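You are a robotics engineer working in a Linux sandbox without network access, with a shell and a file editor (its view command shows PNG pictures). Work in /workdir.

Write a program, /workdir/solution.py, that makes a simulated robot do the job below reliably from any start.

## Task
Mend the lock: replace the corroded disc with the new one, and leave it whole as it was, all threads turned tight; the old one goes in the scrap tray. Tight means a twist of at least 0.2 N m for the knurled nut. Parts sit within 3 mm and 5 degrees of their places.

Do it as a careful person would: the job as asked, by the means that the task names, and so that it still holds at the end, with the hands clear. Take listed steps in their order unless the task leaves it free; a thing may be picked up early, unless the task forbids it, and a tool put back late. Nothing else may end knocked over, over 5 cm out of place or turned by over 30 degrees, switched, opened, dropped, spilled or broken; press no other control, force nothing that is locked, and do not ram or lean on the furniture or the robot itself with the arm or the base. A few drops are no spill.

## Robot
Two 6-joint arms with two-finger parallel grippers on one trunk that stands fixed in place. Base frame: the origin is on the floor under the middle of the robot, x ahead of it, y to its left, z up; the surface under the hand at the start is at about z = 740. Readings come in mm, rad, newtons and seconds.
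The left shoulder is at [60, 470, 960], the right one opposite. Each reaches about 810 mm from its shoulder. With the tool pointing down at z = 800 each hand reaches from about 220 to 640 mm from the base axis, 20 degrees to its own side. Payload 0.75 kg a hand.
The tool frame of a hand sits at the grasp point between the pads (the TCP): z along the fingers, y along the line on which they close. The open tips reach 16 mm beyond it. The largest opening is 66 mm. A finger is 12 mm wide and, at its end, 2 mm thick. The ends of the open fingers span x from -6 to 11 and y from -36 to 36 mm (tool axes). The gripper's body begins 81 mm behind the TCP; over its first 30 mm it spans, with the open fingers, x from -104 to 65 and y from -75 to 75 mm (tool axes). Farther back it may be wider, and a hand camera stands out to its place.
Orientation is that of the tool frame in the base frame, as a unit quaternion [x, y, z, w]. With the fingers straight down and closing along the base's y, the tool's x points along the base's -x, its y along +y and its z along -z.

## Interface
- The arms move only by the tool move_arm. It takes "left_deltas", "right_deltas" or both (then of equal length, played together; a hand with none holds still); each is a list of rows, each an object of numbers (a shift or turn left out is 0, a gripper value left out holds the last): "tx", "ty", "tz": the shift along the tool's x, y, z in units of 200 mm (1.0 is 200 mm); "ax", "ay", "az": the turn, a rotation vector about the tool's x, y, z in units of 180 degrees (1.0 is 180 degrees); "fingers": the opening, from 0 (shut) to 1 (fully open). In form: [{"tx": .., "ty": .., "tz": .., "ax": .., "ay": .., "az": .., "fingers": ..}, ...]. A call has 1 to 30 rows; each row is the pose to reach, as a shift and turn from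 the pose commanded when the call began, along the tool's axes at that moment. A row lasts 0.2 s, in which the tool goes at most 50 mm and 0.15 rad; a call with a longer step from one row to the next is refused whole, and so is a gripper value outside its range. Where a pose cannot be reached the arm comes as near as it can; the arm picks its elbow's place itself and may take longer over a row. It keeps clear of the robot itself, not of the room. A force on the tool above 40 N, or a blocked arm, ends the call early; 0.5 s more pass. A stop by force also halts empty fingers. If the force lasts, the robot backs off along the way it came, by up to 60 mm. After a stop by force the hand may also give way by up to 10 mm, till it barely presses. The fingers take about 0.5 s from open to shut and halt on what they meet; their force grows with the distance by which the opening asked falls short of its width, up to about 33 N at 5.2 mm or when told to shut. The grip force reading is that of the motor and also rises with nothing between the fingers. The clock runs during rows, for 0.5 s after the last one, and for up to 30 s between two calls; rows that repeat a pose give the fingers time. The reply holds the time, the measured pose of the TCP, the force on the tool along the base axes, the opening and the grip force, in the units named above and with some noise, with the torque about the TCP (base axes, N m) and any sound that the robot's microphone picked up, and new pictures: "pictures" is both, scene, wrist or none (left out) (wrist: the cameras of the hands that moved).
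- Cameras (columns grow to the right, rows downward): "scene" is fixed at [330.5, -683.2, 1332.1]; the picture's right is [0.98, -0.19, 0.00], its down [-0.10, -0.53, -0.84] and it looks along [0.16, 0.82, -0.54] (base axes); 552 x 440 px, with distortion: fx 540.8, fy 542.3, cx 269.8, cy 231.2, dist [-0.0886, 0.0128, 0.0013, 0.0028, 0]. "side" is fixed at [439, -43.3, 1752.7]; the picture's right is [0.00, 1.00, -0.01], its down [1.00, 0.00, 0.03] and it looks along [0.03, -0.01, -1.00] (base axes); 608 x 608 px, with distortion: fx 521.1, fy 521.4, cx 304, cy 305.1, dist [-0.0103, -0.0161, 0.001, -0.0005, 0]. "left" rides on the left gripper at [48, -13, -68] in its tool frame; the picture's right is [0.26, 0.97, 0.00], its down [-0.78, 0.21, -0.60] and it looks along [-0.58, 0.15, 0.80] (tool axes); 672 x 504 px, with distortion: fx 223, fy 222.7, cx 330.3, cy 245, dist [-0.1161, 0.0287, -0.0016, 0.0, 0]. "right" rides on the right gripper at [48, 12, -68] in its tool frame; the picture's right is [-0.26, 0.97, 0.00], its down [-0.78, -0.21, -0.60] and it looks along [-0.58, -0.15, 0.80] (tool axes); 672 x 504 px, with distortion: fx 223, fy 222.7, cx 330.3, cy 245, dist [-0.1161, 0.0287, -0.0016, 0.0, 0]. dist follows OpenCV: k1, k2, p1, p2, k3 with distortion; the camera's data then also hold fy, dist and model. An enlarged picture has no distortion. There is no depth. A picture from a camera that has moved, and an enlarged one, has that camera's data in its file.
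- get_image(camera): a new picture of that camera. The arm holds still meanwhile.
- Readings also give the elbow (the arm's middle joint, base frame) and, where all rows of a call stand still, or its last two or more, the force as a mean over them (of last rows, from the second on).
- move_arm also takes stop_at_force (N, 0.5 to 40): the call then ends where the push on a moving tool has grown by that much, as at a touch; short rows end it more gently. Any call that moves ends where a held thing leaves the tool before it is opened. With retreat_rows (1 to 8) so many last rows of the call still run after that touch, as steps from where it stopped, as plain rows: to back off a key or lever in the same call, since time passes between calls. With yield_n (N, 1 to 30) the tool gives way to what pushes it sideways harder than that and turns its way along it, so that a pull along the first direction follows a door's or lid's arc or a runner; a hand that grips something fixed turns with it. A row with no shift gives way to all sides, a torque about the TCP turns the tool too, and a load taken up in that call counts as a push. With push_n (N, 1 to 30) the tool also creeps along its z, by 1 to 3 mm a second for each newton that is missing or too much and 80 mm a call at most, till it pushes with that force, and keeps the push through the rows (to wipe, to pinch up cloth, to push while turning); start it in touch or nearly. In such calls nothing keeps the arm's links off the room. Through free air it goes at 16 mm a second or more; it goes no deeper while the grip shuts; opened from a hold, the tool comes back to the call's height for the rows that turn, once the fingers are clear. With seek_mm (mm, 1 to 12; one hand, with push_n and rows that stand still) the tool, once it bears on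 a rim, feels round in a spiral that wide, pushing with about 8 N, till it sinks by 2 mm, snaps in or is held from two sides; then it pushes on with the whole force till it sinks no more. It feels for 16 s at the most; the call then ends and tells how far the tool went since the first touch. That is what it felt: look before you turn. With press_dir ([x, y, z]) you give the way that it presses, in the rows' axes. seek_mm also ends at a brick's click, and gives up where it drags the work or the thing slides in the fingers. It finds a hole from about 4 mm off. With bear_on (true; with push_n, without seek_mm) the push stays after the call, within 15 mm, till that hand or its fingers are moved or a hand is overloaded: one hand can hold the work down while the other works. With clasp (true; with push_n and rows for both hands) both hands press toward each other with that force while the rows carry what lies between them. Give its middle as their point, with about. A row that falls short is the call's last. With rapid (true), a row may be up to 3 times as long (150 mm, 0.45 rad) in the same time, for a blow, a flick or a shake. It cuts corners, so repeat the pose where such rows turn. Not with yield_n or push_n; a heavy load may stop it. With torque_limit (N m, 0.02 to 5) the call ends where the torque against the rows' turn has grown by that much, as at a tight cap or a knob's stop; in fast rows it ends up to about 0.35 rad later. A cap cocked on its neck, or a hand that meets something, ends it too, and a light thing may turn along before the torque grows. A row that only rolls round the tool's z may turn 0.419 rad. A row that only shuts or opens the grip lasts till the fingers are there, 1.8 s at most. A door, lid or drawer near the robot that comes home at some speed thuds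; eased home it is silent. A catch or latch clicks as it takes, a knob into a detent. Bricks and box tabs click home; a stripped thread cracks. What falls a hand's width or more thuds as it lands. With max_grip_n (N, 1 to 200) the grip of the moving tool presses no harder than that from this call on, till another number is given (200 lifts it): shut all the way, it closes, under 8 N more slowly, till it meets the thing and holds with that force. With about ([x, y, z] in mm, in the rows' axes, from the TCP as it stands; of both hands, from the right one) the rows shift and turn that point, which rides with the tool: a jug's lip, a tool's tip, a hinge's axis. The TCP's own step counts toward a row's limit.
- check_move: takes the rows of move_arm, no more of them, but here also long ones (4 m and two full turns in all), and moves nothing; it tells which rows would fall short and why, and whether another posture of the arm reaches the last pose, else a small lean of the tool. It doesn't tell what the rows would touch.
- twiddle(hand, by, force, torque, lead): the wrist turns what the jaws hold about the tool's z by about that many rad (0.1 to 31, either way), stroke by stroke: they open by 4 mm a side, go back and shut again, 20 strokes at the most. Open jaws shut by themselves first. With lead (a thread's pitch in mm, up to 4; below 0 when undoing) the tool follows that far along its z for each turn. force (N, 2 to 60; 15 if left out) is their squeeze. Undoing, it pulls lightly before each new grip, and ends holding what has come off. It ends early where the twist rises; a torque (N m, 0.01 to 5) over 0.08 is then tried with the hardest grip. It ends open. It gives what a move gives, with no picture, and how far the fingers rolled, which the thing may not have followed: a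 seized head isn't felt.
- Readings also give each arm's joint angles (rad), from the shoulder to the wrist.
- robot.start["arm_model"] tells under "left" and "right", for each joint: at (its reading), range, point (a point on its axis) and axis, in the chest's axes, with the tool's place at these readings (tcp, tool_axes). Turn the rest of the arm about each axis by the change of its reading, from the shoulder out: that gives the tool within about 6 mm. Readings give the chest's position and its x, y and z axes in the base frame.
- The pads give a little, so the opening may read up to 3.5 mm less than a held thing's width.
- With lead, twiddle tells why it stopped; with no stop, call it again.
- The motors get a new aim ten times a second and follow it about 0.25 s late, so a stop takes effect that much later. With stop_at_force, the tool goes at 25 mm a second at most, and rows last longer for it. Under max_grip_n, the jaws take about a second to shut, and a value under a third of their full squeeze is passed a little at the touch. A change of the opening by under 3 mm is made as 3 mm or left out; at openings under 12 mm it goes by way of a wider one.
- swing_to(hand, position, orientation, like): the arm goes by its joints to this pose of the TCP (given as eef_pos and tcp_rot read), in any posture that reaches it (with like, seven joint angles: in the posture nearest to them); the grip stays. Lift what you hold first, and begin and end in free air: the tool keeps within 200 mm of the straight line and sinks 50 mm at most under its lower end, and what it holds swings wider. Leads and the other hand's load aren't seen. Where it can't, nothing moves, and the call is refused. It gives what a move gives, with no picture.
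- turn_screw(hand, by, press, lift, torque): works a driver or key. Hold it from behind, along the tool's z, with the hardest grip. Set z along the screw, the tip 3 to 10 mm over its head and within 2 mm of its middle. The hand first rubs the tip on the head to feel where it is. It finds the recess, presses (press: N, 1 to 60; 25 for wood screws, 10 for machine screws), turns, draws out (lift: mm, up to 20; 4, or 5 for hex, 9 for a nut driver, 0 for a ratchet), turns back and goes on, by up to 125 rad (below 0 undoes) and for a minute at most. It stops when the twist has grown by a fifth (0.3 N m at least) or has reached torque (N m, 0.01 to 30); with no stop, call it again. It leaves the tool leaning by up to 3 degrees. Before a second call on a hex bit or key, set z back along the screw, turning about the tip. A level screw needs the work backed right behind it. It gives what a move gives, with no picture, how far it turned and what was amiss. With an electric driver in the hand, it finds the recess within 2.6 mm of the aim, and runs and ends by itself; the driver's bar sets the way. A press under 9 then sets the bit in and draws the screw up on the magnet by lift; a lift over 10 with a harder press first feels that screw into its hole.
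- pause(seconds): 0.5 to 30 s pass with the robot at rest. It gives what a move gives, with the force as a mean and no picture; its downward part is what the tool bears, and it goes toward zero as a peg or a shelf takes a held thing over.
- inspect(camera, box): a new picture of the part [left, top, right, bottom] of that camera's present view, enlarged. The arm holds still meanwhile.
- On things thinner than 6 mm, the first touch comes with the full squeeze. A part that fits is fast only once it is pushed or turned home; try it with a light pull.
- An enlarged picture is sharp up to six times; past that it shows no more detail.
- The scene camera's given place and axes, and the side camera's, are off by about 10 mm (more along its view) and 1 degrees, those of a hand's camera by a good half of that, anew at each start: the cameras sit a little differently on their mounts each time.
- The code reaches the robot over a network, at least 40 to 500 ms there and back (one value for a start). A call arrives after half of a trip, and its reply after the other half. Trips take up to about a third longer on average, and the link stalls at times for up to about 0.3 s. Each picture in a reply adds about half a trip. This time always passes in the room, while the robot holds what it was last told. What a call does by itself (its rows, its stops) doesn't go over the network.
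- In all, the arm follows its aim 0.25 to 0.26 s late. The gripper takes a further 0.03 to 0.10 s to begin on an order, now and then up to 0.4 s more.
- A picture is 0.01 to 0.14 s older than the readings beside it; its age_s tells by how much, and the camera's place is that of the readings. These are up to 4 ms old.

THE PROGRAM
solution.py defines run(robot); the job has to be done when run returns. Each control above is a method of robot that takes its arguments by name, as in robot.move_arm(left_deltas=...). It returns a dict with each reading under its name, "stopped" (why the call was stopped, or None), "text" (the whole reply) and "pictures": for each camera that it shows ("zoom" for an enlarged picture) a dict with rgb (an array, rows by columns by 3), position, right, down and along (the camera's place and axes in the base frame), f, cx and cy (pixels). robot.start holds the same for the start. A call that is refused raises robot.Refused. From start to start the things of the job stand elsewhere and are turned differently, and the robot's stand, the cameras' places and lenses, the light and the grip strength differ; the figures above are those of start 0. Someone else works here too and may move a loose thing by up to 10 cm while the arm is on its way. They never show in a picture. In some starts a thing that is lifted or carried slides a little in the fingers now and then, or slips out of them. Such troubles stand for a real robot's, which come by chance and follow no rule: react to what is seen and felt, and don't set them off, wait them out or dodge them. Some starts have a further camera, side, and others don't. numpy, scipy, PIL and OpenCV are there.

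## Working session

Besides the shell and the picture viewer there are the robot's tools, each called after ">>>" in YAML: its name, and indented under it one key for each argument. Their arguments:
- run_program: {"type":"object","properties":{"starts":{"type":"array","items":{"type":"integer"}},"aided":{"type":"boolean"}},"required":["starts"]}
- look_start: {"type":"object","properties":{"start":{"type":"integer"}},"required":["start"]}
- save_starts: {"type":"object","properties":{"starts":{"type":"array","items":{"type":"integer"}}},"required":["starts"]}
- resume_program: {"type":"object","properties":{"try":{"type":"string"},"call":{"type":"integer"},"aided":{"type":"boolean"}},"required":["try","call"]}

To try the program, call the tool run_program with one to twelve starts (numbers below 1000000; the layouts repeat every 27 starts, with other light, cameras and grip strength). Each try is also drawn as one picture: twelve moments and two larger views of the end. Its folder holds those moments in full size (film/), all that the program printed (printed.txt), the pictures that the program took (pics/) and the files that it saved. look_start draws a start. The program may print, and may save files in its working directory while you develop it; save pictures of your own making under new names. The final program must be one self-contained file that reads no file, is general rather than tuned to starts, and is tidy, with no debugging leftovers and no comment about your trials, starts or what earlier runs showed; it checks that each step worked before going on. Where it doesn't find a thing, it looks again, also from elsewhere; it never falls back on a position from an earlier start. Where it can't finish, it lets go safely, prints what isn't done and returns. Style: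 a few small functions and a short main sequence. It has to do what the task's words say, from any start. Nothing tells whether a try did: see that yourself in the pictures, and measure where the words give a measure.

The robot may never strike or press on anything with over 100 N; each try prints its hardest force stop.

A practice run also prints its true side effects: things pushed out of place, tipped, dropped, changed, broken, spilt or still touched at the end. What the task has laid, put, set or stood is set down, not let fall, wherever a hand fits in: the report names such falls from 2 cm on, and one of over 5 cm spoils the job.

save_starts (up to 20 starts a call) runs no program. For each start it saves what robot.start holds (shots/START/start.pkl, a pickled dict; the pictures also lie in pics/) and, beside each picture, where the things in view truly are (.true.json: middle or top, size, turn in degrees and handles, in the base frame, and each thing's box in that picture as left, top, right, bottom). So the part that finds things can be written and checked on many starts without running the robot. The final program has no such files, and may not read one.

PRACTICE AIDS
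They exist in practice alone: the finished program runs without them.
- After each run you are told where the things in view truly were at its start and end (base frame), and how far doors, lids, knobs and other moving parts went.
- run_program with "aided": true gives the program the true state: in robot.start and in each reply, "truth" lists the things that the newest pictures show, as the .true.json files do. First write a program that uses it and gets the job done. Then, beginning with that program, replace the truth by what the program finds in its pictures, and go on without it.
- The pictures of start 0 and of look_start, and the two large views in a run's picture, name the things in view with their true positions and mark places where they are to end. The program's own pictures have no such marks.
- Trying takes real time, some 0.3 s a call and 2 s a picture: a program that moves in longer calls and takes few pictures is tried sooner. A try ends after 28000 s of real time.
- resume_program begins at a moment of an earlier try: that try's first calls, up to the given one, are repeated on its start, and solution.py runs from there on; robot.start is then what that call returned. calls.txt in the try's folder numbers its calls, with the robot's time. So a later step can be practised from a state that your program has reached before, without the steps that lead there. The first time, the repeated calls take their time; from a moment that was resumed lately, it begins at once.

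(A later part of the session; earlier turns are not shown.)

View /workdir/v/a.png

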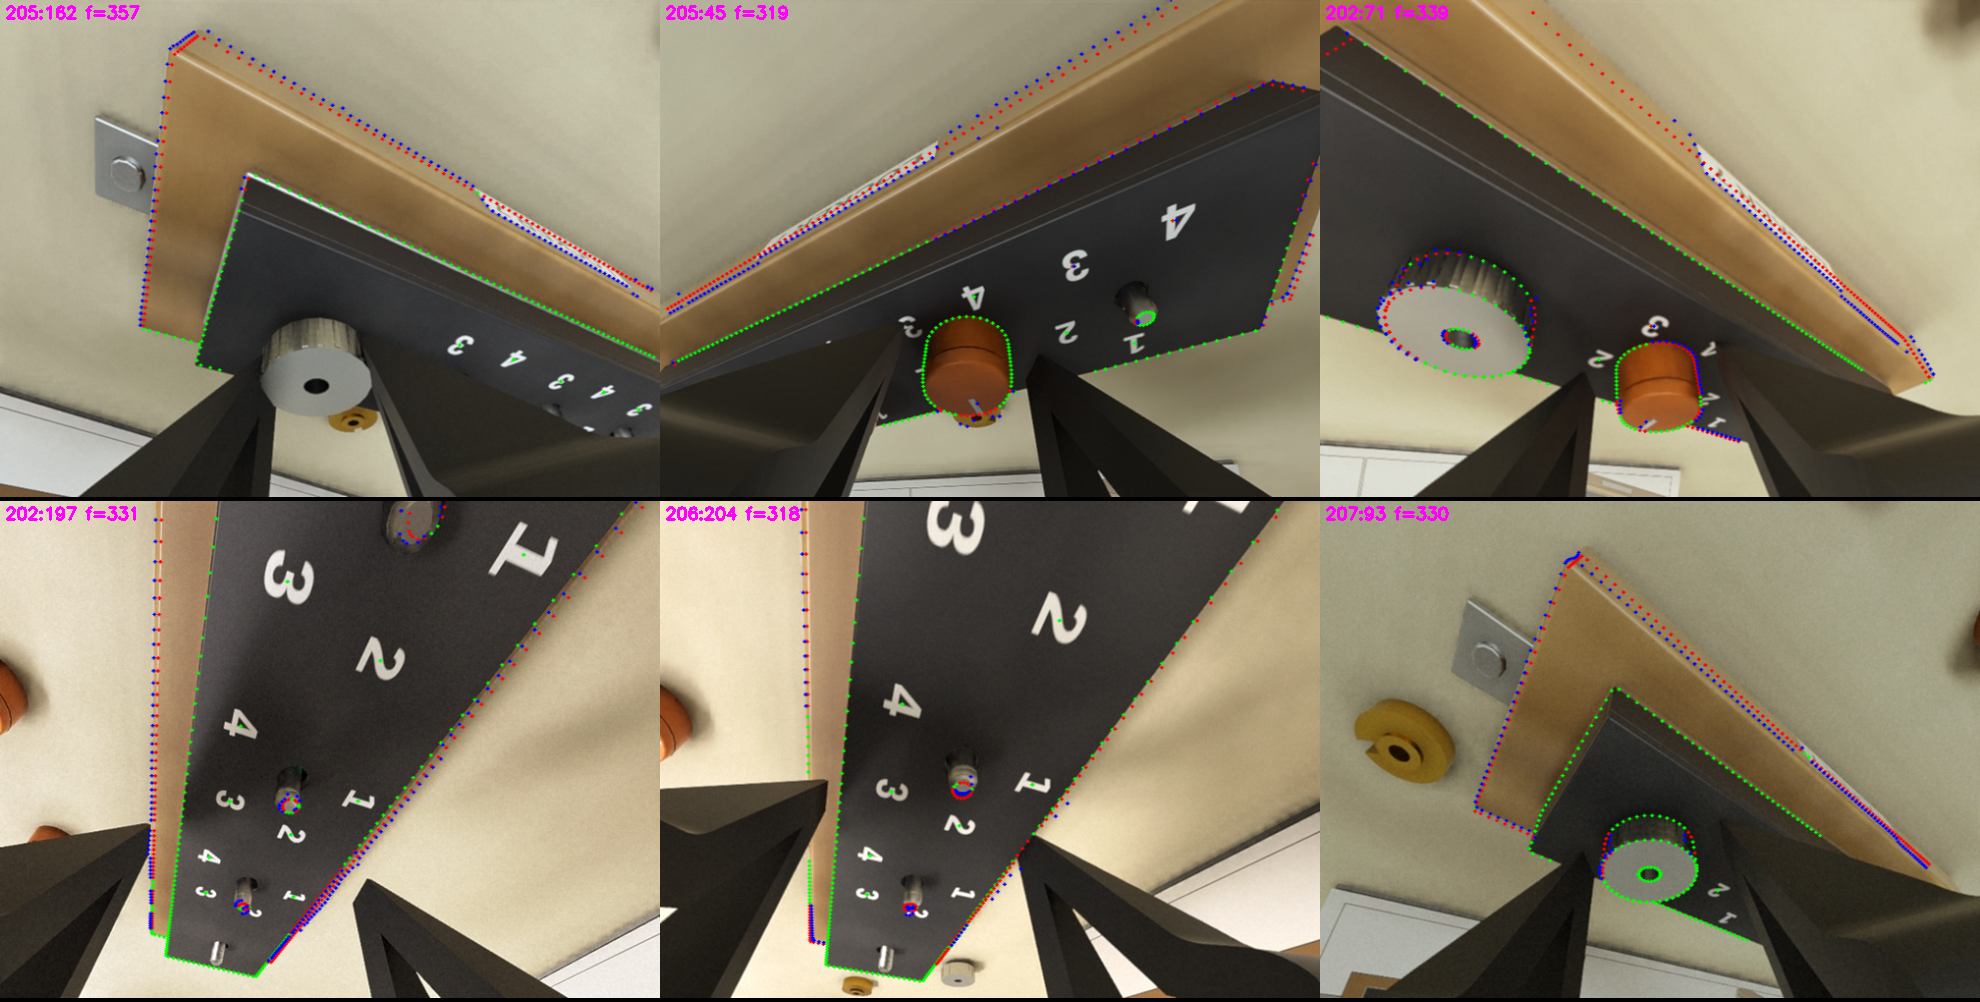

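```bash
cd /workdir; ls; wc -l src/*.py; cat mk.sh; cat dv.sh
```

```text
__pycache__
an1.py
an10.py
an11.py
an12.py
an13.py
an14.py
an15.py
an16.py
an17.py
an18.py
an19.py
an2.py
an20.py
an21.py
an22.py
an23.py
an24.py
an3.py
an4.py
an5.py
an6.py
an7.py
an8.py
an9.py
dev.py
dv.sh
kin.py
list2.py
list_starts.py
mk.sh
mm.py
mont.py
old
pics
plot.py
runs
shots
solution.py
src
start0
tr.py
v
   259 src/bench.py
    55 src/chain.py
    76 src/chart.py
    66 src/dev2.py
    39 src/devlog.py
    14 src/e0.py
    19 src/e1.py
    37 src/e10.py
    18 src/e11.py
    26 src/e12.py
    20 src/e13.py
    20 src/e14.py
     9 src/e15.py
    21 src/e16.py
    16 src/e17.py
    28 src/e18.py
    12 src/e19.py
    19 src/e2.py
    31 src/e3.py
    44 src/e4.py
    10 src/e5.py
    15 src/e6.py
    22 src/e7.py
    21 src/e8.py
    10 src/e9.py
   170 src/edges.py
    37 src/exp_base.py
   103 src/geo.py
   249 src/hand.py
   398 src/job.py
    57 src/marks.py
   124 src/parts.py
  2045 total
#!/bin/bash
# dev build; extra arguments are lines appended
cd /workdir/src; cat geo.py edges.py marks.py parts.py chart.py chain.py hand.py bench.py job.py dev2.py > ../solution.py
for l in "$@"; do echo "$l" >> ../solution.py; done
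python3 -m pyflakes ../solution.py 2>/dev/null | grep -v redefinition; python3 -m py_compile ../solution.py
#!/bin/bash
# dv.sh run [from-step [to-step]]
awk -v a=${2:-0} -v b=${3:-99} '/=====/{s=$3} s>=a && s<=b' runs/$1/dev.txt | sed 's/  */ /g; s/\[ /[/g; s/ \]/]/g; s/\. / /g; s/\.\]/]/g; s/\.0\b//g' | cut -c1-200
```

```bash
cd /workdir; cat src/geo.py src/edges.py
```

```text
import itertools
from dataclasses import dataclass, replace

import cv2
import numpy as np
from scipy.optimize import least_squares
from scipy.spatial import ConvexHull
from scipy.spatial.transform import Rotation

UP = np.array([0.0, 0.0, 1.0])


def pose(place=(0, 0, 0), axes=np.eye(3)):
    matrix = np.eye(4)
    matrix[:3, :3], matrix[:3, 3] = axes, place
    return matrix


def turn(vector):
    return Rotation.from_rotvec(vector).as_matrix()


def upright(place, yaw=0.0):
    return pose(place, turn(UP * yaw))


def yaw_of(matrix):
    return np.arctan2(matrix[1, 0], matrix[0, 0])


def wrapped(angle):
    return (angle + np.pi) % (2 * np.pi) - np.pi


def raised(place, height):
    return pose(UP * height) @ place


def nudge(step):
    return pose(step[:3], turn(step[3:6]))


def inverse(matrix):
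    return np.linalg.inv(matrix)


def carried(matrix, points):
    return np.asarray(points, float) @ matrix[:3, :3].T + matrix[:3, 3]


def gap(start, end):
    """Shift and turn, along the room's axes, from one pose to another."""
    twist = Rotation.from_matrix(end[:3, :3] @ start[:3, :3].T).as_rotvec()
    return np.r_[end[:3, 3] - start[:3, 3], twist]


def between(start, end, share):
    step = gap(start, end) * share
    return pose(start[:3, 3] + step[:3], turn(step[3:]) @ start[:3, :3])


def unit(vectors):
    return vectors / np.maximum(np.linalg.norm(vectors, axis=-1, keepdims=True), 1e-9)


class View:
    """A picture with its lens; points are given in the camera's frame."""

    def __init__(self, picture):
        self.rgb = np.asarray(picture["rgb"])
        self.focal = np.array([picture["f"], picture.get("fy", picture["f"])], float)
        self.centre = np.array([picture["cx"], picture["cy"]], float)
        self.dist = np.array(picture.get("dist", [0] * 5), float)
        axes = np.array([picture["right"], picture["down"], picture["along"]], float).T
        self.read = pose(picture["position"], Rotation.from_matrix(axes).as_matrix())
        self.size = np.array(self.rgb.shape[1::-1])
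        self.tone = cv2.GaussianBlur(np.sqrt(self.rgb.astype(np.float32) + 8) * 16, (0, 0), 0.9)

    def pixels(self, points):
        flat = points[..., :2] / np.maximum(points[..., 2:], 1.0)
        x, y = flat[..., 0], flat[..., 1]
        k1, k2, p1, p2, _ = self.dist
        r2 = np.minimum(x * x + y * y, 9.0)
        radial = 1 + r2 * (k1 + k2 * r2)
        bent = np.stack([x * radial + 2 * p1 * x * y + p2 * (r2 + 2 * x * x),
                         y * radial + 2 * p2 * x * y + p1 * (r2 + 2 * y * y)], -1)
        return bent * self.focal + self.centre

    def rays(self, pixels):
        pixels = np.asarray(pixels, float).reshape(-1, 2)
        rays = np.c_[(pixels - self.centre) / self.focal, np.ones(len(pixels))]
        for _ in range(20):
            rays[:, :2] += 0.8 * (pixels - self.pixels(rays * 100)) / self.focal
        return rays

    def shows(self, pixels, margin=2):
        return ((pixels > margin) & (pixels < self.size - 1 - margin)).all(-1)

    def sample(self, pixels, image=None):
        image = self.tone if image is None else image
        grid = pixels.reshape(-1, pixels.shape[-2], 2).astype(np.float32)
        found = cv2.remap(image, grid, None, cv2.INTER_LINEAR, borderMode=cv2.BORDER_REPLICATE)
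        return found.reshape(pixels.shape[:-1] + image.shape[2:])


ANY, WARM, COOL, DARK, DULL = (0, 0), (1, 0), (-1, 0), (0, -1), (-1, -0.3)


def line(start, end, spacing, cue):
    """Points along an edge: place, direction, and how the inside differs (warmth, brightness)."""
    length = np.linalg.norm(end - start)
    count = max(1, round(length / spacing))
    share = (np.arange(count)[:, None] + 0.5) / count
    return np.c_[start + share * (end - start), np.tile([*(end - start) / length, *cue], (count, 1))]


class Solid:
    """A convex body. It hides what lies behind it and, given a cue, lends its outline to a fit."""

    def __init__(self, corners, cue=None, spacing=2.0, opaque=True):
        self.corners, self.cue, self.spacing, self.opaque = np.array(corners, float), cue, spacing, opaque
        hull = ConvexHull(self.corners)
        self.planes = np.unique(hull.equations.round(6), axis=0)
        self.facets = hull.equations
        self.seams = np.array([(a, b, *np.delete(hull.simplices[a], k))
                               for a, others in enumerate(hull.neighbors) for k, b in enumerate(others) if a < b])

    def outline(self, eye):
        facing = self.facets[:, :3] @ eye + self.facets[:, 3] > 0
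        edges = [np.zeros((0, 8))]
        for _, _, i, j in self.seams[facing[self.seams[:, 0]] != facing[self.seams[:, 1]]]:
            a, b = self.corners[i], self.corners[j]
            if np.cross(a - eye, b - eye) @ (self.corners.mean(0) - eye) < 0:
                a, b = b, a
            edges.append(line(a, b, self.spacing, self.cue))
        return np.vstack(edges)

    def distance(self, points):
        return (points @ self.planes[:, :3].T + self.planes[:, 3]).max(1).min()

    def hides(self, eye, points):
        slope = (points - eye) @ self.planes[:, :3].T
        cross = -(self.planes[:, :3] @ eye + self.planes[:, 3]) / np.where(np.abs(slope) < 1e-9, 1e-9, slope)
        enter = np.where(slope < 0, cross, 0).max(1)
        leave = np.where(slope >= 0, cross, np.inf).min(1)
        return (enter < leave) & (enter < 1 - 0.3 / np.linalg.norm(points - eye, axis=1))


def block(half_x, half_y, *levels):
    """Corners of a box; a level is a height, or a height and how far the sides are drawn in there."""
    levels = [level if np.ndim(level) else (level, 0) for level in levels]
    return [(a * (half_x - inset), b * (half_y - inset), z) for a in (-1, 1) for b in (-1, 1) for z, inset in levels]


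def drum(*rings, y=0.0, count=40):
    """Corners of a turned part from its rings (radius, height)."""
    angles = np.arange(count) * 2 * np.pi / count
    return [(r * np.cos(a), y + r * np.sin(a), z) for r, z in rings for a in angles]


def hidden(points, others):
    """Which points (camera's frame) lie behind other things, each given as (solids, pose)."""
    blocked = np.zeros(len(points), bool)
    for solids, seen in others:
        back = inverse(seen)
        for solid in solids:
            if solid.opaque:
                blocked |= solid.hides(back[:3, 3], carried(back, points))
    return blocked


def outline(solids, seen, others=()):
    """The edges of a thing that show in this pose, in the thing's frame."""
    eye = inverse(seen)[:3, 3]
    edges = []
    for solid in solids:
        if solid.cue is not None:
            own = solid.outline(eye)
            rest = [([other for other in solids if other is not solid], seen), *others]
            points = carried(seen, own[:, :3])
            edges.append(own[~hidden(points, rest) & (points[:, 2] > 10)])
    return np.vstack(edges)


def across(view, seen, edges):
    """Where edges lie in the picture, and the direction out of the thing."""
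    spots = view.pixels(carried(seen, edges[:, :3]))
    along = unit(view.pixels(carried(seen, edges[:, :3] + 0.1 * edges[:, 3:6])) - spots)
    return spots, along[:, ::-1] * [1, -1]


def agreement(inner, outer, cues):
    """From -1 to 1: how well the colours on the two sides of edges differ in the way of their cues."""
    def traits(tone):
        return np.stack([(tone[..., 0] - tone[..., 2]) / tone.sum(-1) * 25, np.log(tone.sum(-1)) * 5], -1)

    change = traits(inner) - traits(outer)
    told = np.abs(cues).sum(-1) > 0
    return np.clip(np.where(told, (change * cues).sum(-1), np.abs(change).sum(-1)), -1, 1)


def edge_offsets(view, spots, normals, cues, reach):
    """How far out from each spot the nearest edge of the right kind lies, and how clear it is."""
    steps = np.arange(-reach - 3, reach + 4.0)
    tracks = spots[:, None] + steps[None, :, None] * normals[:, None]
    sideways = normals[:, None, ::-1] * [1, -1]
    profile = sum(view.sample(tracks + k * sideways) for k in (-2.0, 0.0, 2.0)) / 3
    change = np.linalg.norm(profile[:, 3:-1] - profile[:, 1:-3], axis=2) / 2
    before, here, after = change[:, :-2], change[:, 1:-1], change[:, 2:]
    clear = np.maximum(agreement(profile[:, :-6], profile[:, 6:], cues[:, None]), 0) * np.minimum(here / 5, 1)
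    clear *= (here >= before) & (here > after) & (clear > 0.15)
    best = (clear * here ** 0.25 * np.exp(-(steps[3:-3] / reach) ** 2)).argmax(1)
    a, b, c, clear = (values[np.arange(len(spots)), best] for values in (before, here, after, clear))
    return steps[3:-3][best] + np.clip(0.5 * (a - c) / np.minimum(a - 2 * b + c, -1e-6), -0.5, 0.5), clear


def edge_matches(view, seen, edges, reach):
    """Rows of: point on the thing, pixel that it should lie on, direction in which that counts, trust."""
    spots, normals = across(view, seen, edges)
    shown = view.shows(spots, 5)
    if not shown.any():
        return np.zeros((0, 8))
    edges, spots, normals = edges[shown], spots[shown], normals[shown]
    offsets, clear = edge_offsets(view, spots, normals, edges[:, 6:], reach)
    return np.c_[edges[:, :3], spots + offsets[:, None] * normals, normals, clear]


def misses(view, seen, matches):
    return ((view.pixels(carried(seen, matches[:, :3])) - matches[:, 3:5]) * matches[:, 5:7]).sum(1)


def fit(view, start, match, leeway, reaches, pivot=(0, 0, 0)):
    """Move a thing's pose (in the camera's frame) till it lies on what match(pose, reach) finds.

    leeway says how far the start may be wrong (mm and rad, about the pivot, along the thing's axes).
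    Returns the pose and the share of the thing's features that were found where they belong.
    """
    def moved(step):
        return start @ pose(pivot) @ nudge(step) @ pose(np.negative(pivot))

    step, share, firmness = np.zeros(6), 0.0, np.array(leeway, float) ** -2
    for reach in reaches:
        matches = match(moved(step), reach)
        if len(matches) < 10:
            return start, 0.0
        miss, scale = misses(view, moved(step), matches), max(0.7, reach / 3)
        slopes = np.array([(misses(view, moved(step + probe), matches) - miss) / probe.max()
                           for probe in np.diag([1e-2] * 3 + [1e-4] * 3)]).T
        change = np.zeros(6)
        for widen in (3, 2, 1.5, 1, 1, 1, 1, 1):
            weight = matches[:, 7] / (1 + ((miss + slopes @ change) / (widen * scale)) ** 2) ** 2 / (2 * scale ** 2)
            change = -np.linalg.solve(slopes.T @ (slopes * weight[:, None]) + np.diag(firmness),
                                      slopes.T @ (weight * miss) + firmness * step)
        step = step + change
        share = np.mean((matches[:, 7] > 0) & (np.abs(misses(view, moved(step), matches)) < 1.5))
    return moved(step), share


def best_shift(view, start, edges, shifts, width):
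    """The pose, of these shifts along the thing's axes, at which its edges agree best with the picture."""
    if len(edges) < 10:
        return start, 0.0
    edges = edges[::1 + len(edges) // 200]
    _, normals = across(view, start, edges)
    spots = view.pixels(carried(start, edges[:, :3]) + (shifts @ start[:3, :3].T)[:, None])
    merit = agreement(view.sample(spots - width * normals), view.sample(spots + width * normals), edges[:, 6:])
    merit = (merit * view.shows(spots)).mean(1)
    return start @ pose(shifts[merit.argmax()]), merit.max()


def lattice(reach, spacing):
    spans = [np.arange(-(r // spacing), r // spacing + 1) * spacing for r in reach]
    return np.stack(np.meshgrid(*spans, indexing="ij"), -1).reshape(-1, 3)
```

```bash
cd /workdir; cat src/marks.py src/parts.py
```

```text
SPINDLES = (72.0, 26.0, -20.0)
STUD = -74.0
NUMERALS = np.array([(x, y + spindle, area) for spindle in SPINDLES for x, y, area in
                     ((18.0, 0.15, 14.0), (6.05, -17.2, 25.5), (-14.1, -12.05, 25.8), (-16.0, 8.95, 26.2))])


def flattened(view, seen, half_x, half_y, height, scale):
    """The picture as it would look from straight above, on a level plane of the thing."""
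    x, y = np.meshgrid(np.arange(-half_x, half_x, 1 / scale), np.arange(-half_y, half_y, 1 / scale), indexing="ij")
    points = np.stack([x, y, np.full_like(x, height)], -1)
    spots = view.pixels(carried(seen, points))
    return view.sample(spots, view.rgb).astype(np.float32), points, view.shows(spots)


def numeral_matches(view, seen, height, others, reach):
    """Matches for the white numerals on the cover, whose top lies at this height."""
    flat, points, shown = flattened(view, seen, 36, 110, height, 4)
    pale = flat.min(2)
    ground = cv2.morphologyEx(pale, cv2.MORPH_OPEN, np.ones((17, 17), np.uint8))
    peak = cv2.dilate(pale, np.ones((13, 13), np.uint8))
    ink = (pale > (ground + peak) / 2) & (peak > ground + 35) & (peak > 1.5 * ground) & shown
    _, _, stats, middles = cv2.connectedComponentsWithStats(ink.astype(np.uint8))
    middles, areas = middles[1:, ::-1] / 4 + points[0, 0, :2], stats[1:, 4] / 16
    patches = carried(seen, [(x + a, y + b, height) for x, y, _ in NUMERALS for a in (-4, 0, 4) for b in (-3, 0, 3)])
    clear = (~hidden(patches, others) & view.shows(view.pixels(patches), 4)).reshape(len(NUMERALS), -1).all(1)
    offsets = middles[None] - NUMERALS[:, None, :2]
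    alike = np.abs(np.log(areas[None] / NUMERALS[:, 2:])) < 0.5
    printed, found = np.nonzero(alike & clear[:, None] & (np.linalg.norm(offsets, axis=2) < reach))
    offsets = offsets[printed, found]
    apart = np.linalg.norm(offsets[:, None] - offsets, axis=2)
    votes = np.exp(-(apart / 3) ** 2).sum(1) - np.linalg.norm(offsets, axis=1) / 50
    return np.array([(*NUMERALS[printed[k], :2], height, *view.pixels(carried(seen, [*middles[found[k]], height])),
                      *direction, 12.0)
                     for k in range(len(votes)) if apart[votes.argmax(), k] < 4
                     for direction in np.eye(2)]).reshape(-1, 8)


def finger_edges(opening):
    """The outline of both fingertips in the hand's frame, whose origin lies midway between the tips."""
    edges = []
    for side in (-1, 1):
        near, far, outer = np.array([(5, 0, 0), (-4.9, 0, 0), (5, 1.55, 0)])
        corners = [far + [-6.4, 1.66, -18], far, near, outer, outer + [3.5, 8.0, -18]]
        corners = [(corner + [0, opening / 2 + 0.1, 0]) * [1, side, 1] for corner in corners]
        edges += [line(*(corners[k], corners[k + 1])[::side], 0.8, DARK) for k in (0, 1, 3)]
    return np.vstack(edges)


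FINGERS = [Solid([(x, side * y, z) for z, xs, ys in ((1, (6, -6), (-0.7, 3)), (-74, (21, -33), (3, 38)))
                  for x in xs for y in ys]) for side in (-1, 1)]


def fingers_in_view(hand, opening):
    """The fingers as things that hide others; hand is the hand's pose in the camera's frame."""
    return [([finger], hand @ pose((0, side * opening / 2, 0))) for finger, side in zip(FINGERS, (-1, 1))]


# Colours against the table's own, as logarithms: red over green, green over blue, and green.
TINTS = {"table": (0, 0, 0), "shade": (0.04, 0.1, -0.45), "paper": (-0.03, -0.14, 0.07), "wood": (0.22, 0.3, -0.6),
         "orange": (0.43, 0.78, -0.4), "brass": (0.26, 0.89, -0.71), "green": (-0.65, 0.07, -0.45),
         "red": (1.05, -0.04, -1.14), "grey": (0.03, -0.06, -0.55), "black": (0.02, -0.12, -1.26)}


@dataclass(eq=False)
class Kind:
    """A sort of thing. Its origin is the middle of its underside; x points to its key, a notch or a mark."""
    name: str
    colour: str
    body: list
    key: Solid = None
    hold: float = 0.0       # height of the fingertips on it
    width: float = 0.0
    opening: float = 0.0
    headings: tuple = tuple(range(-180, 180, 10))       # ways in which the hand can hold it on the lock
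    catch: float = 0.0      # height over its seat at which it meets the tip of its pin
    rest: float = 0.0       # height over its seat to which it slides by itself

    @property
    def solids(self):
        return self.body + [self.key] * (self.key is not None)

    @property
    def size(self):
        """Half its depth, half its length, and its height."""
        return np.vstack([solid.corners for solid in self.body]).max(0)

    @property
    def oblong(self):
        return self.size[1] > 1.2 * self.size[0]

    def bulk(self, margin=0.0):
        """A plain solid round it."""
        depth, length, height = self.size + margin
        return Solid(block(depth, length, -margin, height) if self.oblong
                     else drum((depth, -margin), (depth, height), count=16))


def face(corners, cue, spacing=1.0):
    """A flat mark, hole or face on a part, which hides nothing."""
    return Solid([(x, y, z - k) for x, y, z in corners for k in (0, 0.01)], cue, spacing, opaque=False)


def slot(inner, outer, half, height):
    return [(x, y, height) for x in (inner, outer) for y in (-half, half)]


def disc(name, colour, cue):
    body = [Solid(drum((15, 0), (15, 9)), cue, 1.5), Solid(drum((7, 9), (7, 12))),
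            face(drum((15, 9.02)), ANY, 1.5), face(drum((3.5, 12.02), count=20), ANY)]
    return Kind(name, colour, body, face(slot(9.5, 14.8, 2.5, 9.05), ANY, 0.6), hold=2.5, width=30, opening=38,
                headings=tuple(range(-30, 31, 10)), catch=27)


DISC, NEW_DISC = disc("disc", "brass", ANY), disc("new disc", "brass", WARM)
OLD_DISC = disc("corroded disc", "green", COOL)
KNOB = Kind("knob", "orange", [Solid(drum((12.62, 0), (12.62, 10.5), (12.23, 14.8), (11.76, 16.42)), WARM, 1.5)],
            face(slot(3.0, 11.0, 0.94, 16.9), COOL, 0.6), hold=4.5, width=25, opening=40, catch=9, rest=1.3)
NUT = Kind("nut", "grey", [Solid(drum((14, 4), (14, 14)), ANY, 2.5), face(drum((13.9, 14.05)), ANY, 1.5),
                           face(drum((3.25, 14.05), count=20), DARK)], hold=6, width=28, opening=42, catch=11, rest=6)
COVER = Kind("cover", "black", [Solid(block(26.75, 104.1, 0, 17.5), DULL, 3)], hold=4, width=54, opening=66,
             headings=(-90, 90), catch=12.5)
TRAY = Kind("scrap tray", "red", [Solid(block(45, 60, 0, 22))])
TRAY_FLOOR = 4.0

# The lock's own frame lies on the table under the middle of the cover; y runs from the nut to the knobs.
DISC_SEAT, COVER_SEAT, NUT_SEAT, KNOB_SEAT = 33.0, 32.0, 50.0, 51.0
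WOOD = Solid(block(41.2, 124.8, 0, 27.5, (28.4, 0.9)), WARM, 3)
SHUT = Solid(block(26.75, 104.1, 29, 49.5), DULL, 3)
PLATE = Solid(block(26.7, 104, 29, 32.3), COOL, 3)
FENCE = Solid([(x, y, z) for x in (19.2, 23) for y in (-60.5, 88.4) for z in (32, 35.1)], DARK, 3)
PIN = [Solid(drum((3, 33), (3, 58.5), (2, 60), count=16)), face(drum((2, 60.1), count=16), ANY, 0.7)]
TABS = Solid(block(12, 148, 0, 8))


def shifted(solids, offset):
    return [Solid(solid.corners + offset, solid.cue, solid.spacing, solid.opaque) for solid in solids]


def matcher(view, solids, others, numerals=None):
    """What a fit goes by: the outline of these solids and, given their height, the cover's numerals."""
    def match(seen, reach):
        matches = edge_matches(view, seen, outline(solids, seen, others), reach)
        if numerals is None:
            return matches
        above = [solid for solid in solids if solid.corners[:, 2].max() > numerals + 1]
        return np.vstack([matches, numeral_matches(view, seen, numerals, [(above, seen), *others], 1.5 * reach)])
    return match


def keyed(view, seen, kind, others):
    """The part turned about its axis to where its notch or mark shows, and how clearly it does."""
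    edges = kind.key.outline(inverse(seen)[:3, 3])
    turned, merits = [seen @ upright((0, 0, 0), yaw) for yaw in np.radians(np.arange(0, 360, 2))], []
    for option in turned:
        spots, normals = across(view, option, edges)
        width = 0.6 * view.focal[0] / option[2, 3]
        inner, outer = view.sample(spots - width * normals), view.sample(spots + width * normals)
        clear = np.minimum(np.linalg.norm(inner - outer, axis=1) / 25, 1) * agreement(inner, outer, edges[:, 6:])
        merits.append(np.mean(clear * (edges[:, 0] < edges[:, 0].max() - 0.1)))
    merits = np.array(merits) * ~hidden(np.array([carried(option, edges[:, :3].mean(0)) for option in turned]), others)
    return turned[merits.argmax()], merits.max()


def fit_part(view, start, kind, others, reach, tilt):
    """A part's pose in the camera's frame, from a start that is right to within reach (mm).

    Also gives the share of its outline that was found, and how clearly its key shows.
    """
    middle, scale = (0, 0, kind.size[2] / 2), view.focal[0] / start[2, 3]
    shifts = lattice((reach, reach, min(reach, 6)), max(0.6, reach / 12))
    seen, _ = best_shift(view, start, outline(kind.body, start, others), shifts, max(3, 0.8 * scale))
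    match = matcher(view, kind.body, others, 18 if kind is COVER else None)
    leeway = [4, 4, 4, tilt, tilt, 0.05 if kind is COVER else 1e-3]
    seen, share = fit(view, seen, match, leeway, (14, 9, 6, 4, 3), middle)
    if kind.key is None or share < 0.3:
        return seen, share, 1.0
    seen, clear = keyed(view, seen, kind, others)
    leeway = [1, 1, 1, tilt / 3, tilt / 3, 0.1]
    return fit(view, seen, matcher(view, kind.solids, others), leeway, (4, 3, 3), middle)[0], share, clear
```

```bash
cd /workdir; cat src/chart.py src/chain.py src/hand.py
```

```text
CELL = 2.0
CELLS = np.stack(np.meshgrid(np.arange(120, 760, CELL), np.arange(-600, 600, CELL), indexing="ij"), -1)
UNSEEN = -1
BARE = ("table", "shade")


def colour_number(name):
    return list(TINTS).index(name)


def chart(view, eye, others, height):
    """The name of the colour, by number, that a picture shows in each cell of a level plane."""
    points = carried(inverse(eye), np.dstack([CELLS, np.full(CELLS.shape[:2], height)]))
    spots = view.pixels(points)
    shown = view.shows(spots, 4) & (spots[..., 1] < 0.7 * view.size[1]) & (points[..., 2] > 20)
    shown[shown] = ~hidden(points[shown], others)
    colours = np.log(view.sample(spots, view.rgb)[shown] + 8.0)
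    lit = colours[:, 1] >= np.percentile(colours[:, 1], 30)
    tints = (colours - np.median(colours[lit], axis=0)) @ np.array([[1, 0, 0], [-1, 1, 1], [0, -1, 0]])
    apart = np.linalg.norm((tints[:, None] - np.array(list(TINTS.values()))) / (0.1, 0.14, 0.35), axis=2)
    names = np.full(shown.shape, UNSEEN)
    names[shown] = apart.argmin(1)
    return names


def votes(charts, *colours):
    """For each cell: 1 where the charts show one of these colours, -1 where another, 0 where none shows it."""
    charts = np.array(charts)
    seen = (charts != UNSEEN).sum(0)
    alike = np.isin(charts, [colour_number(name) for name in colours]).sum(0)
    return ((2 * alike - seen) / np.maximum(seen, 1)).astype(np.float32)


def footprint(kind, yaw, margin):
    """The cells that a thing covers, with a margin, round the middle of a square."""
    half = int(np.linalg.norm(kind.size[:2]) / CELL) + 25
    corners = (kind.body[0].corners @ turn(UP * yaw).T)[:, 1::-1] / CELL + half
    outside = np.ones((2 * half + 1,) * 2, np.uint8)
    cv2.fillConvexPoly(outside, cv2.convexHull(corners.round().astype(np.int32)), 0)
    return (cv2.distanceTransform(outside, cv2.DIST_L2, 5) * CELL <= margin).astype(np.float32)


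def likeness(names, kind, ground):
    """For each cell: how well a thing of this kind there, lying on this ground, explains a chart; and its yaw."""
    alike, bare = votes([names], kind.colour), votes([names], *ground)
    yaws = np.radians(np.arange(-90, 90, 4)) if kind.oblong else np.zeros(1)
    merits = []
    for yaw in yaws:
        inside, ring = footprint(kind, yaw, 0), footprint(kind, yaw, 16) - footprint(kind, yaw, 6)
        merits.append(0.7 * cv2.filter2D(alike, -1, inside / inside.sum(), borderType=cv2.BORDER_CONSTANT)
                      + 0.3 * cv2.filter2D(bare, -1, ring / ring.sum(), borderType=cv2.BORDER_CONSTANT))
    return np.max(merits, 0), yaws[np.argmax(merits, 0)]


def distances(place):
    return np.linalg.norm(CELLS - place[:2, 3], axis=2)


def knob_rows(names, table):
    """Poses that the lock could have, by three orange knobs in a row on this chart."""
    orange = np.isin(names, [colour_number("orange"), colour_number("brass")]).astype(np.uint8)
    _, _, stats, middles = cv2.connectedComponentsWithStats(orange)
    knobs = middles[(stats[:, 4] * CELL ** 2 > 200) & (stats[:, 4] * CELL ** 2 < 1300), ::-1] * CELL + CELLS[0, 0]
    for first, middle, last in itertools.permutations(knobs, 3):
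        along = first - last
        if np.linalg.norm(first + last - 2 * middle) < 12 and abs(np.linalg.norm(along) - np.ptp(SPINDLES)) < 12:
            yield upright((*middle, table), np.arctan2(-along[0], along[1])) @ pose((0, -SPINDLES[1], 0))


def levelled(points, places):
    """The upright pose that best carries these points onto those places."""
    a, b = points - points.mean(0), places - places.mean(0)
    yaw = np.arctan2(np.cross(a, b)[:, 2].sum(), (a * b)[:, :2].sum())
    return upright(places.mean(0) - turn(UP * yaw) @ points.mean(0), yaw)


class Chain:
    """The six moving joints of one arm."""
    MOVING = [0, 1, 3, 4, 5, 6]

    def __init__(self, model, chest):
        self.rest = np.array(model["at"])[self.MOVING]
        self.range = np.array(model["range"])[self.MOVING]
        self.points = carried(chest, np.array(model["point"])[self.MOVING])
        self.axes = unit(np.array(model["axis"])[self.MOVING]) @ chest[:3, :3].T
        self.tool = chest @ pose(model["tcp"], Rotation.from_matrix(np.array(model["tool_axes"]).T).as_matrix())

    def frames(self, joints):
        links = [np.eye(4)]
        for point, axes in zip(self.points, turn(self.axes * (joints - self.rest)[:, None])):
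            links.append(links[-1] @ pose(point - axes @ point, axes))
        return links

    def pose(self, joints):
        return self.frames(joints)[-1] @ self.tool

    def slopes(self, joints):
        """The tool's shift and turn for a turn of each joint, and the tool's pose."""
        links = self.frames(joints)
        tool = links[-1] @ self.tool
        axes = np.array([link[:3, :3] @ axis for link, axis in zip(links, self.axes)])
        points = np.array([carried(link, point) for link, point in zip(links, self.points)])
        return np.vstack([np.cross(axes, tool[:3, 3] - points).T, axes.T]), tool

    def solve(self, goal, near):
        """Joint angles for a pose of the tool, or None where it is out of reach."""
        joints = np.array(near, float)
        for _ in range(40):
            slopes, tool = self.slopes(joints)
            step = np.linalg.lstsq(slopes, gap(tool, goal), rcond=1e-9)[0]
            size = np.abs(step).max()
            joints = np.clip(joints + step * min(1.0, 0.25 / (size + 1e-12)), *self.range.T)
            if size < 1e-6:
                return joints
        return None


def leaning(place, heading, lean):
    """Tool pose with the fingers down, their tips swung out toward the heading."""
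    return pose(place, turn(UP * heading) @ turn([0, -lean, 0]) @ np.diag([-1.0, 1.0, -1.0]))


def short_steps(chain, start, aims, spin):
    """The same way through these joint aims, in steps that fit in a row."""
    for aim in aims:
        step = gap(chain.pose(start), chain.pose(aim))
        count = int(max(np.linalg.norm(step[:3]) / 44, np.linalg.norm(step[3:]) / spin)) + 1
        yield from np.linspace(start, aim, count + 1)[1:]
        start = aim


TIPS = pose((3.6, 0, 16))
WRIST, REACH = 216.0, 584.0
ROW_KEYS = ("tx", "ty", "tz", "ax", "ay", "az")
FULL_OPENING = 66.0
STIFFNESS = np.array([250, 250, 300, 30, 30, 10]) * 1000.0


class Trouble(Exception):
    """A step did not work."""


def hull(opening):
    """Points on the outside of a hand: fingers, body, bracket and camera."""
    fingers = [(x, side * (opening / 2 + 3 + 0.47 * back), -back) for back in (0, 10, 20, 35, 55, 74)
               for x in (-6 - 0.37 * back, 0, 6 + 0.2 * back) for side in (-1, 1)]
    body = [(x, y, -97) for x in (-40, 0, 40) for y in (-75, -40, 0, 40, 75)]
    bracket = [(x, y, z) for x, z in ((-70, -97), (-108, -97), (-145, -125)) for y in (-30, 0, 30)]
    camera = [(x, y, z) for x, z in ((30, -88), (56, -72), (75, -100)) for y in (-32, -16, 0, 16, 32)]
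    return np.array(fingers + body + bracket + camera, float)


class Hand:
    """One arm with its camera. Poses are those of the point between the fingertips, as it truly lies."""

    def __init__(self, robot, side):
        start = robot.start
        self.robot, self.side = robot, side
        self.chain = Chain(start["arm_model"][side], pose(start["chest position"], np.array(start["chest axes"]).T))
        self.chain.tool = self.chain.tool @ TIPS
        self.shoulder = self.chain.points[1]
        self.note(start)
        self.aim = self.joints.copy()
        # How far a joint's aim has to lead it, backward and forward, to get it over its friction.
        self.lead = np.array([[-2.5, -48, -13, -3, -8, -4], [2.5, -8, 4, 3, 3, 4]]) / 1000
        self.lens = View(start["pictures"][side])
        self.mount = self.read_mount = inverse(self.lens.read) @ self.read
        self.error = np.zeros(6)
        self.part = self.load = None
        self.adrift = False

    def note(self, reply):
        axes = Rotation.from_quat(reply[self.side + "_tcp_rot"]).as_matrix()
        self.note_pose(pose(reply[self.side + "_eef_pos"], axes) @ TIPS,
                       np.array(reply[self.side + "_joint angles"])[Chain.MOVING])
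        self.opening = reply[self.side + "_grip_width"]
        self.force = np.array(reply[self.side + "_force"])
        self.torque = np.array(reply[self.side + "_torque"])
        self.text = reply.get("text", "")

    def note_pose(self, read, coarse):
        fine = self.chain.solve(read, coarse)
        self.read, self.joints = read, coarse if fine is None or np.abs(fine - coarse).max() > 0.05 else fine

    def arm(self, place):
        """From the shoulder to the wrist."""
        return place[:3, 3] - WRIST * place[:3, 2] - self.shoulder

    def swivel(self, place):
        """The turn about the vertical from straight ahead to where the arm points."""
        x, y = unit(self.arm(place)[:2])
        return np.array([[x, -y, 0], [y, x, 0], [0, 0, 1]])

    def twist(self, place):
        """How far the hand is turned about the vertical from where the arm points."""
        return yaw_of(self.swivel(place).T @ -place[:3, :3])

    def truly(self, read):
        shift, twist = self.error.reshape(2, 3) @ self.swivel(read).T
        return pose(read[:3, 3] + shift, turn(twist) @ read[:3, :3])

    def as_read(self, true):
        read = true
        for _ in range(3):
            shift, twist = self.error.reshape(2, 3) @ self.swivel(read).T
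            read = pose(true[:3, 3] - shift, turn(-twist) @ true[:3, :3])
        return read

    def correct(self, true, read):
        self.error = (gap(read, true).reshape(2, 3) @ self.swivel(read)).ravel()

    @property
    def now(self):
        return self.truly(self.read)

    @property
    def eye(self):
        return self.now @ inverse(self.mount)

    @property
    def holding(self):
        return self.part is not None and self.opening > self.part.kind.width / 2

    def strain(self, goal):
        """How awkward a pose is for the arm; infinite where it is out of reach."""
        if np.linalg.norm(self.arm(goal)) > REACH + 30 or abs(self.twist(goal)) > 1.95:
            return np.inf
        arm = self.arm(self.as_read(goal))
        if np.linalg.norm(arm) > REACH or np.linalg.norm(arm[:2]) < 190:
            return np.inf
        return self.twist(goal) ** 2 + (max(np.linalg.norm(arm) - REACH + 30, 0) / 12) ** 2

    def obey(self, call, aim, **arguments):
        """Makes a call that moves the arm to this aim. After a stop, the commanded pose is unknown."""
        try:
            reply = call(**arguments)
        except self.robot.Refused as refusal:
            raise Trouble(f"the {self.side} arm refused a move: {refusal}")
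        self.note(reply)
        self.aim = np.array(aim)
        LOG(self, 'send', reply)  # DEV
        if reply["stopped"]:
            self.aim, self.adrift = self.joints.copy(), True
            raise Trouble(f"the {self.side} arm was stopped: {reply['stopped']}")
        if self.part is not None and not self.holding:
            raise Trouble(f"the {self.part.kind.name} slipped out of the {self.side} hand")

    def send(self, aims, opening=None, **options):
        """Plays these joint aims, one a row."""
        back = TIPS @ inverse(self.chain.pose(self.aim))
        rows = []
        for aim in aims:
            step = gap(np.eye(4), back @ self.chain.pose(aim) @ inverse(TIPS))
            rows.append(dict(zip(ROW_KEYS, (step / ([200] * 3 + [np.pi] * 3)).tolist())))
            if opening is not None:
                rows[-1]["fingers"] = min(1.0, opening / FULL_OPENING)
        self.obey(self.robot.move_arm, aims[-1], **{self.side + "_deltas": rows}, **options)

    def swing(self, aim):
        """Goes by the joints to this aim, which is then known to be the commanded one."""
        tool = self.chain.pose(aim) @ inverse(TIPS)
        self.obey(self.robot.swing_to, aim, hand=self.side, position=tool[:3, 3].tolist(),
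                  orientation=Rotation.from_matrix(tool[:3, :3]).as_quat().tolist(), like=np.insert(aim, 2, 0).tolist())
        self.adrift = False

    def joints_for(self, goal, near, slack=0.0):
        """Joint angles for a pose, which may be drawn in toward the shoulder by slack to get within reach."""
        read = self.as_read(goal)
        arm = self.arm(read)
        read[:2, 3] -= unit(arm[:2]) * np.clip(np.linalg.norm(arm) - REACH - 10, 0, slack)
        joints = self.chain.solve(read, near)
        if joints is None or joints[2] < 0.3:
            raise Trouble(f"the {self.side} arm does not reach {goal[:3, 3].round()}")
        return joints

    def course(self, goals, pace, spin):
        """Joint angles, one set a row, along straight lines through these poses."""
        course, start = [self.joints], self.now
        for goal in goals:
            step = gap(start, goal)
            rows = int(np.ceil(1.3 * max(np.linalg.norm(step[:3]) / pace, np.linalg.norm(step[3:]) / spin, 0.5)))
            for share in np.arange(1, rows + 1) / rows:
                eased = share - 0.6 * np.sin(2 * np.pi * share) / (2 * np.pi) if rows > 2 else share
                course.append(self.joints_for(between(start, goal, eased), course[-1], 40 * (share < 1)))
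            start = goal
        return np.array(course)

    def move(self, *goals, pace=25.0, spin=0.09, opening=None, free=True, **options):
        """Goes through these poses, leading each joint by its friction; free means that nothing is touched."""
        course = self.course(goals, pace, spin)
        lead, aims = np.clip(self.aim - self.joints, *self.lead), []
        for before, joints in zip(course, course[1:]):
            wanted = np.clip(lead + (joints - before) * 500 * np.diff(self.lead, axis=0)[0], *self.lead)
            if np.abs(wanted - lead)[1] > 0.02 or not aims:
                aims.append(before + lead + 0.75 * (wanted - lead))
            lead = wanted
            aims.append(joints + lead)
        aims = list(short_steps(self.chain, self.aim, aims + aims[-1:] * 2 * free, 0.4 if options.get("rapid") else 0.14))
        for first in range(0, len(aims), 30):
            self.send(aims[first:first + 30], opening, **options)
        if free and not self.adrift:
            self.learn(lead, course)

    def learn(self, lead, course):
        """Brings the leads nearer to those that would have ended this course on its goal."""
        late = np.clip(course[-1] - self.joints, -0.012, 0.012)
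        far = np.abs(course[-1] - course[0]) > 0.1
        for bound, other in (self.lead, self.lead[::-1]):
            pushed = late * (lead == bound) * (0.1, 0.5, 0.3, 0, 0.2, 0)
            bound += pushed
            other += 0.5 * pushed * far
        self.lead[1] = np.maximum(self.lead[1], self.lead[0] + 0.002)

    def lower(self, goal):
        """Goes on straight down in short steps, to the height of this pose or till something bears the hand."""
        free = self.force[2]
        for _ in range(int((self.now[2, 3] - goal[2, 3]) / 2.5) + 4):
            above = self.now[2, 3] - goal[2, 3]
            if above < 0.7 or self.force[2] > free + 3.5:
                return
            step = np.linalg.solve(self.chain.slopes(self.joints)[0], np.r_[-UP * np.clip(above, 1.5, 3), 0, 0, 0])
            self.send([self.aim + step] * 3)

    def push_down(self, newtons):
        """Presses harder by about this much without going sideways."""
        self.send([self.aim + self.chain.slopes(self.joints)[0][:3].T @ (-newtons * UP) / STIFFNESS] * 2)

    def grip(self, opening, force=200):
        self.send([self.aim] * 3, opening, max_grip_n=force)

    def look(self, points=None, margin=0):
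        """A picture from this hand, enlarged round these points of the room."""
        if points is None:
            view = View(self.robot.get_image(camera=self.side)["pictures"][self.side])
        else:
            size = self.lens.size
            spots = np.clip(self.lens.pixels(carried(inverse(self.eye), points)), 0, size)
            low, high = spots.min(0) - margin, spots.max(0) + margin
            half = size * np.clip(((high - low) / size).max(), 1 / 6, 0.62) / 2
            middle = np.clip((low + high) / 2, half, size - half)
            box = [int(edge) for edge in (*middle - half, *middle + half)]
            view = View(self.robot.inspect(camera=self.side, box=box)["pictures"]["zoom"])
        self.note_pose(view.read @ self.read_mount, self.joints)
        LOG(self, 'look', view)  # DEV
        return view

    def fingers(self):
        return fingers_in_view(self.mount, self.opening)

    def in_the_way(self):
        """The fingers and what they hold, as things that hide others."""
        if self.part is None:
            return self.fingers()
        return self.fingers() + [([self.part.kind.bulk(3)], self.mount @ self.load)]

    def find_fingers(self):
        """Learns how the camera sits on the hand, from the fingertips in its picture."""
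        edges = finger_edges(self.opening)
        view = self.look(carried(self.now, edges[:, :3]), 40)
        start, _ = best_shift(view, self.mount, edges, lattice((17, 14, 20), 1.5), 4)
        mount, share = fit(view, start, lambda seen, reach: edge_matches(view, seen, edges, reach),
                           [10] * 3 + [0.005] * 3, (8, 5, 3, 2))
        if share > 0.8:
            self.mount = mount
        DRAW(view, mount, edge_matches(view, mount, edges, 2), f'fingers {share:.2f} {inverse(mount)[:3,3]}')  # DEV
        return share > 0.8

    def see_load(self):
        """Measures how the part lies in the fingers; tells whether it shows there as it should."""
        kind = self.part.kind
        view = self.look(carried(self.now @ self.load, block(*np.minimum(kind.size[:2] + 5, 48), 0, kind.size[2])), 10)
        for reach in (4, 12):
            seen, share, clear = fit_part(view, self.mount @ self.load, kind, self.fingers(), reach, 0.04)
            NOTE_LOAD(self, view, seen, share, clear)  # DEV
            if share > 0.5:
                self.load = inverse(self.mount) @ seen
                return True
        return False
```

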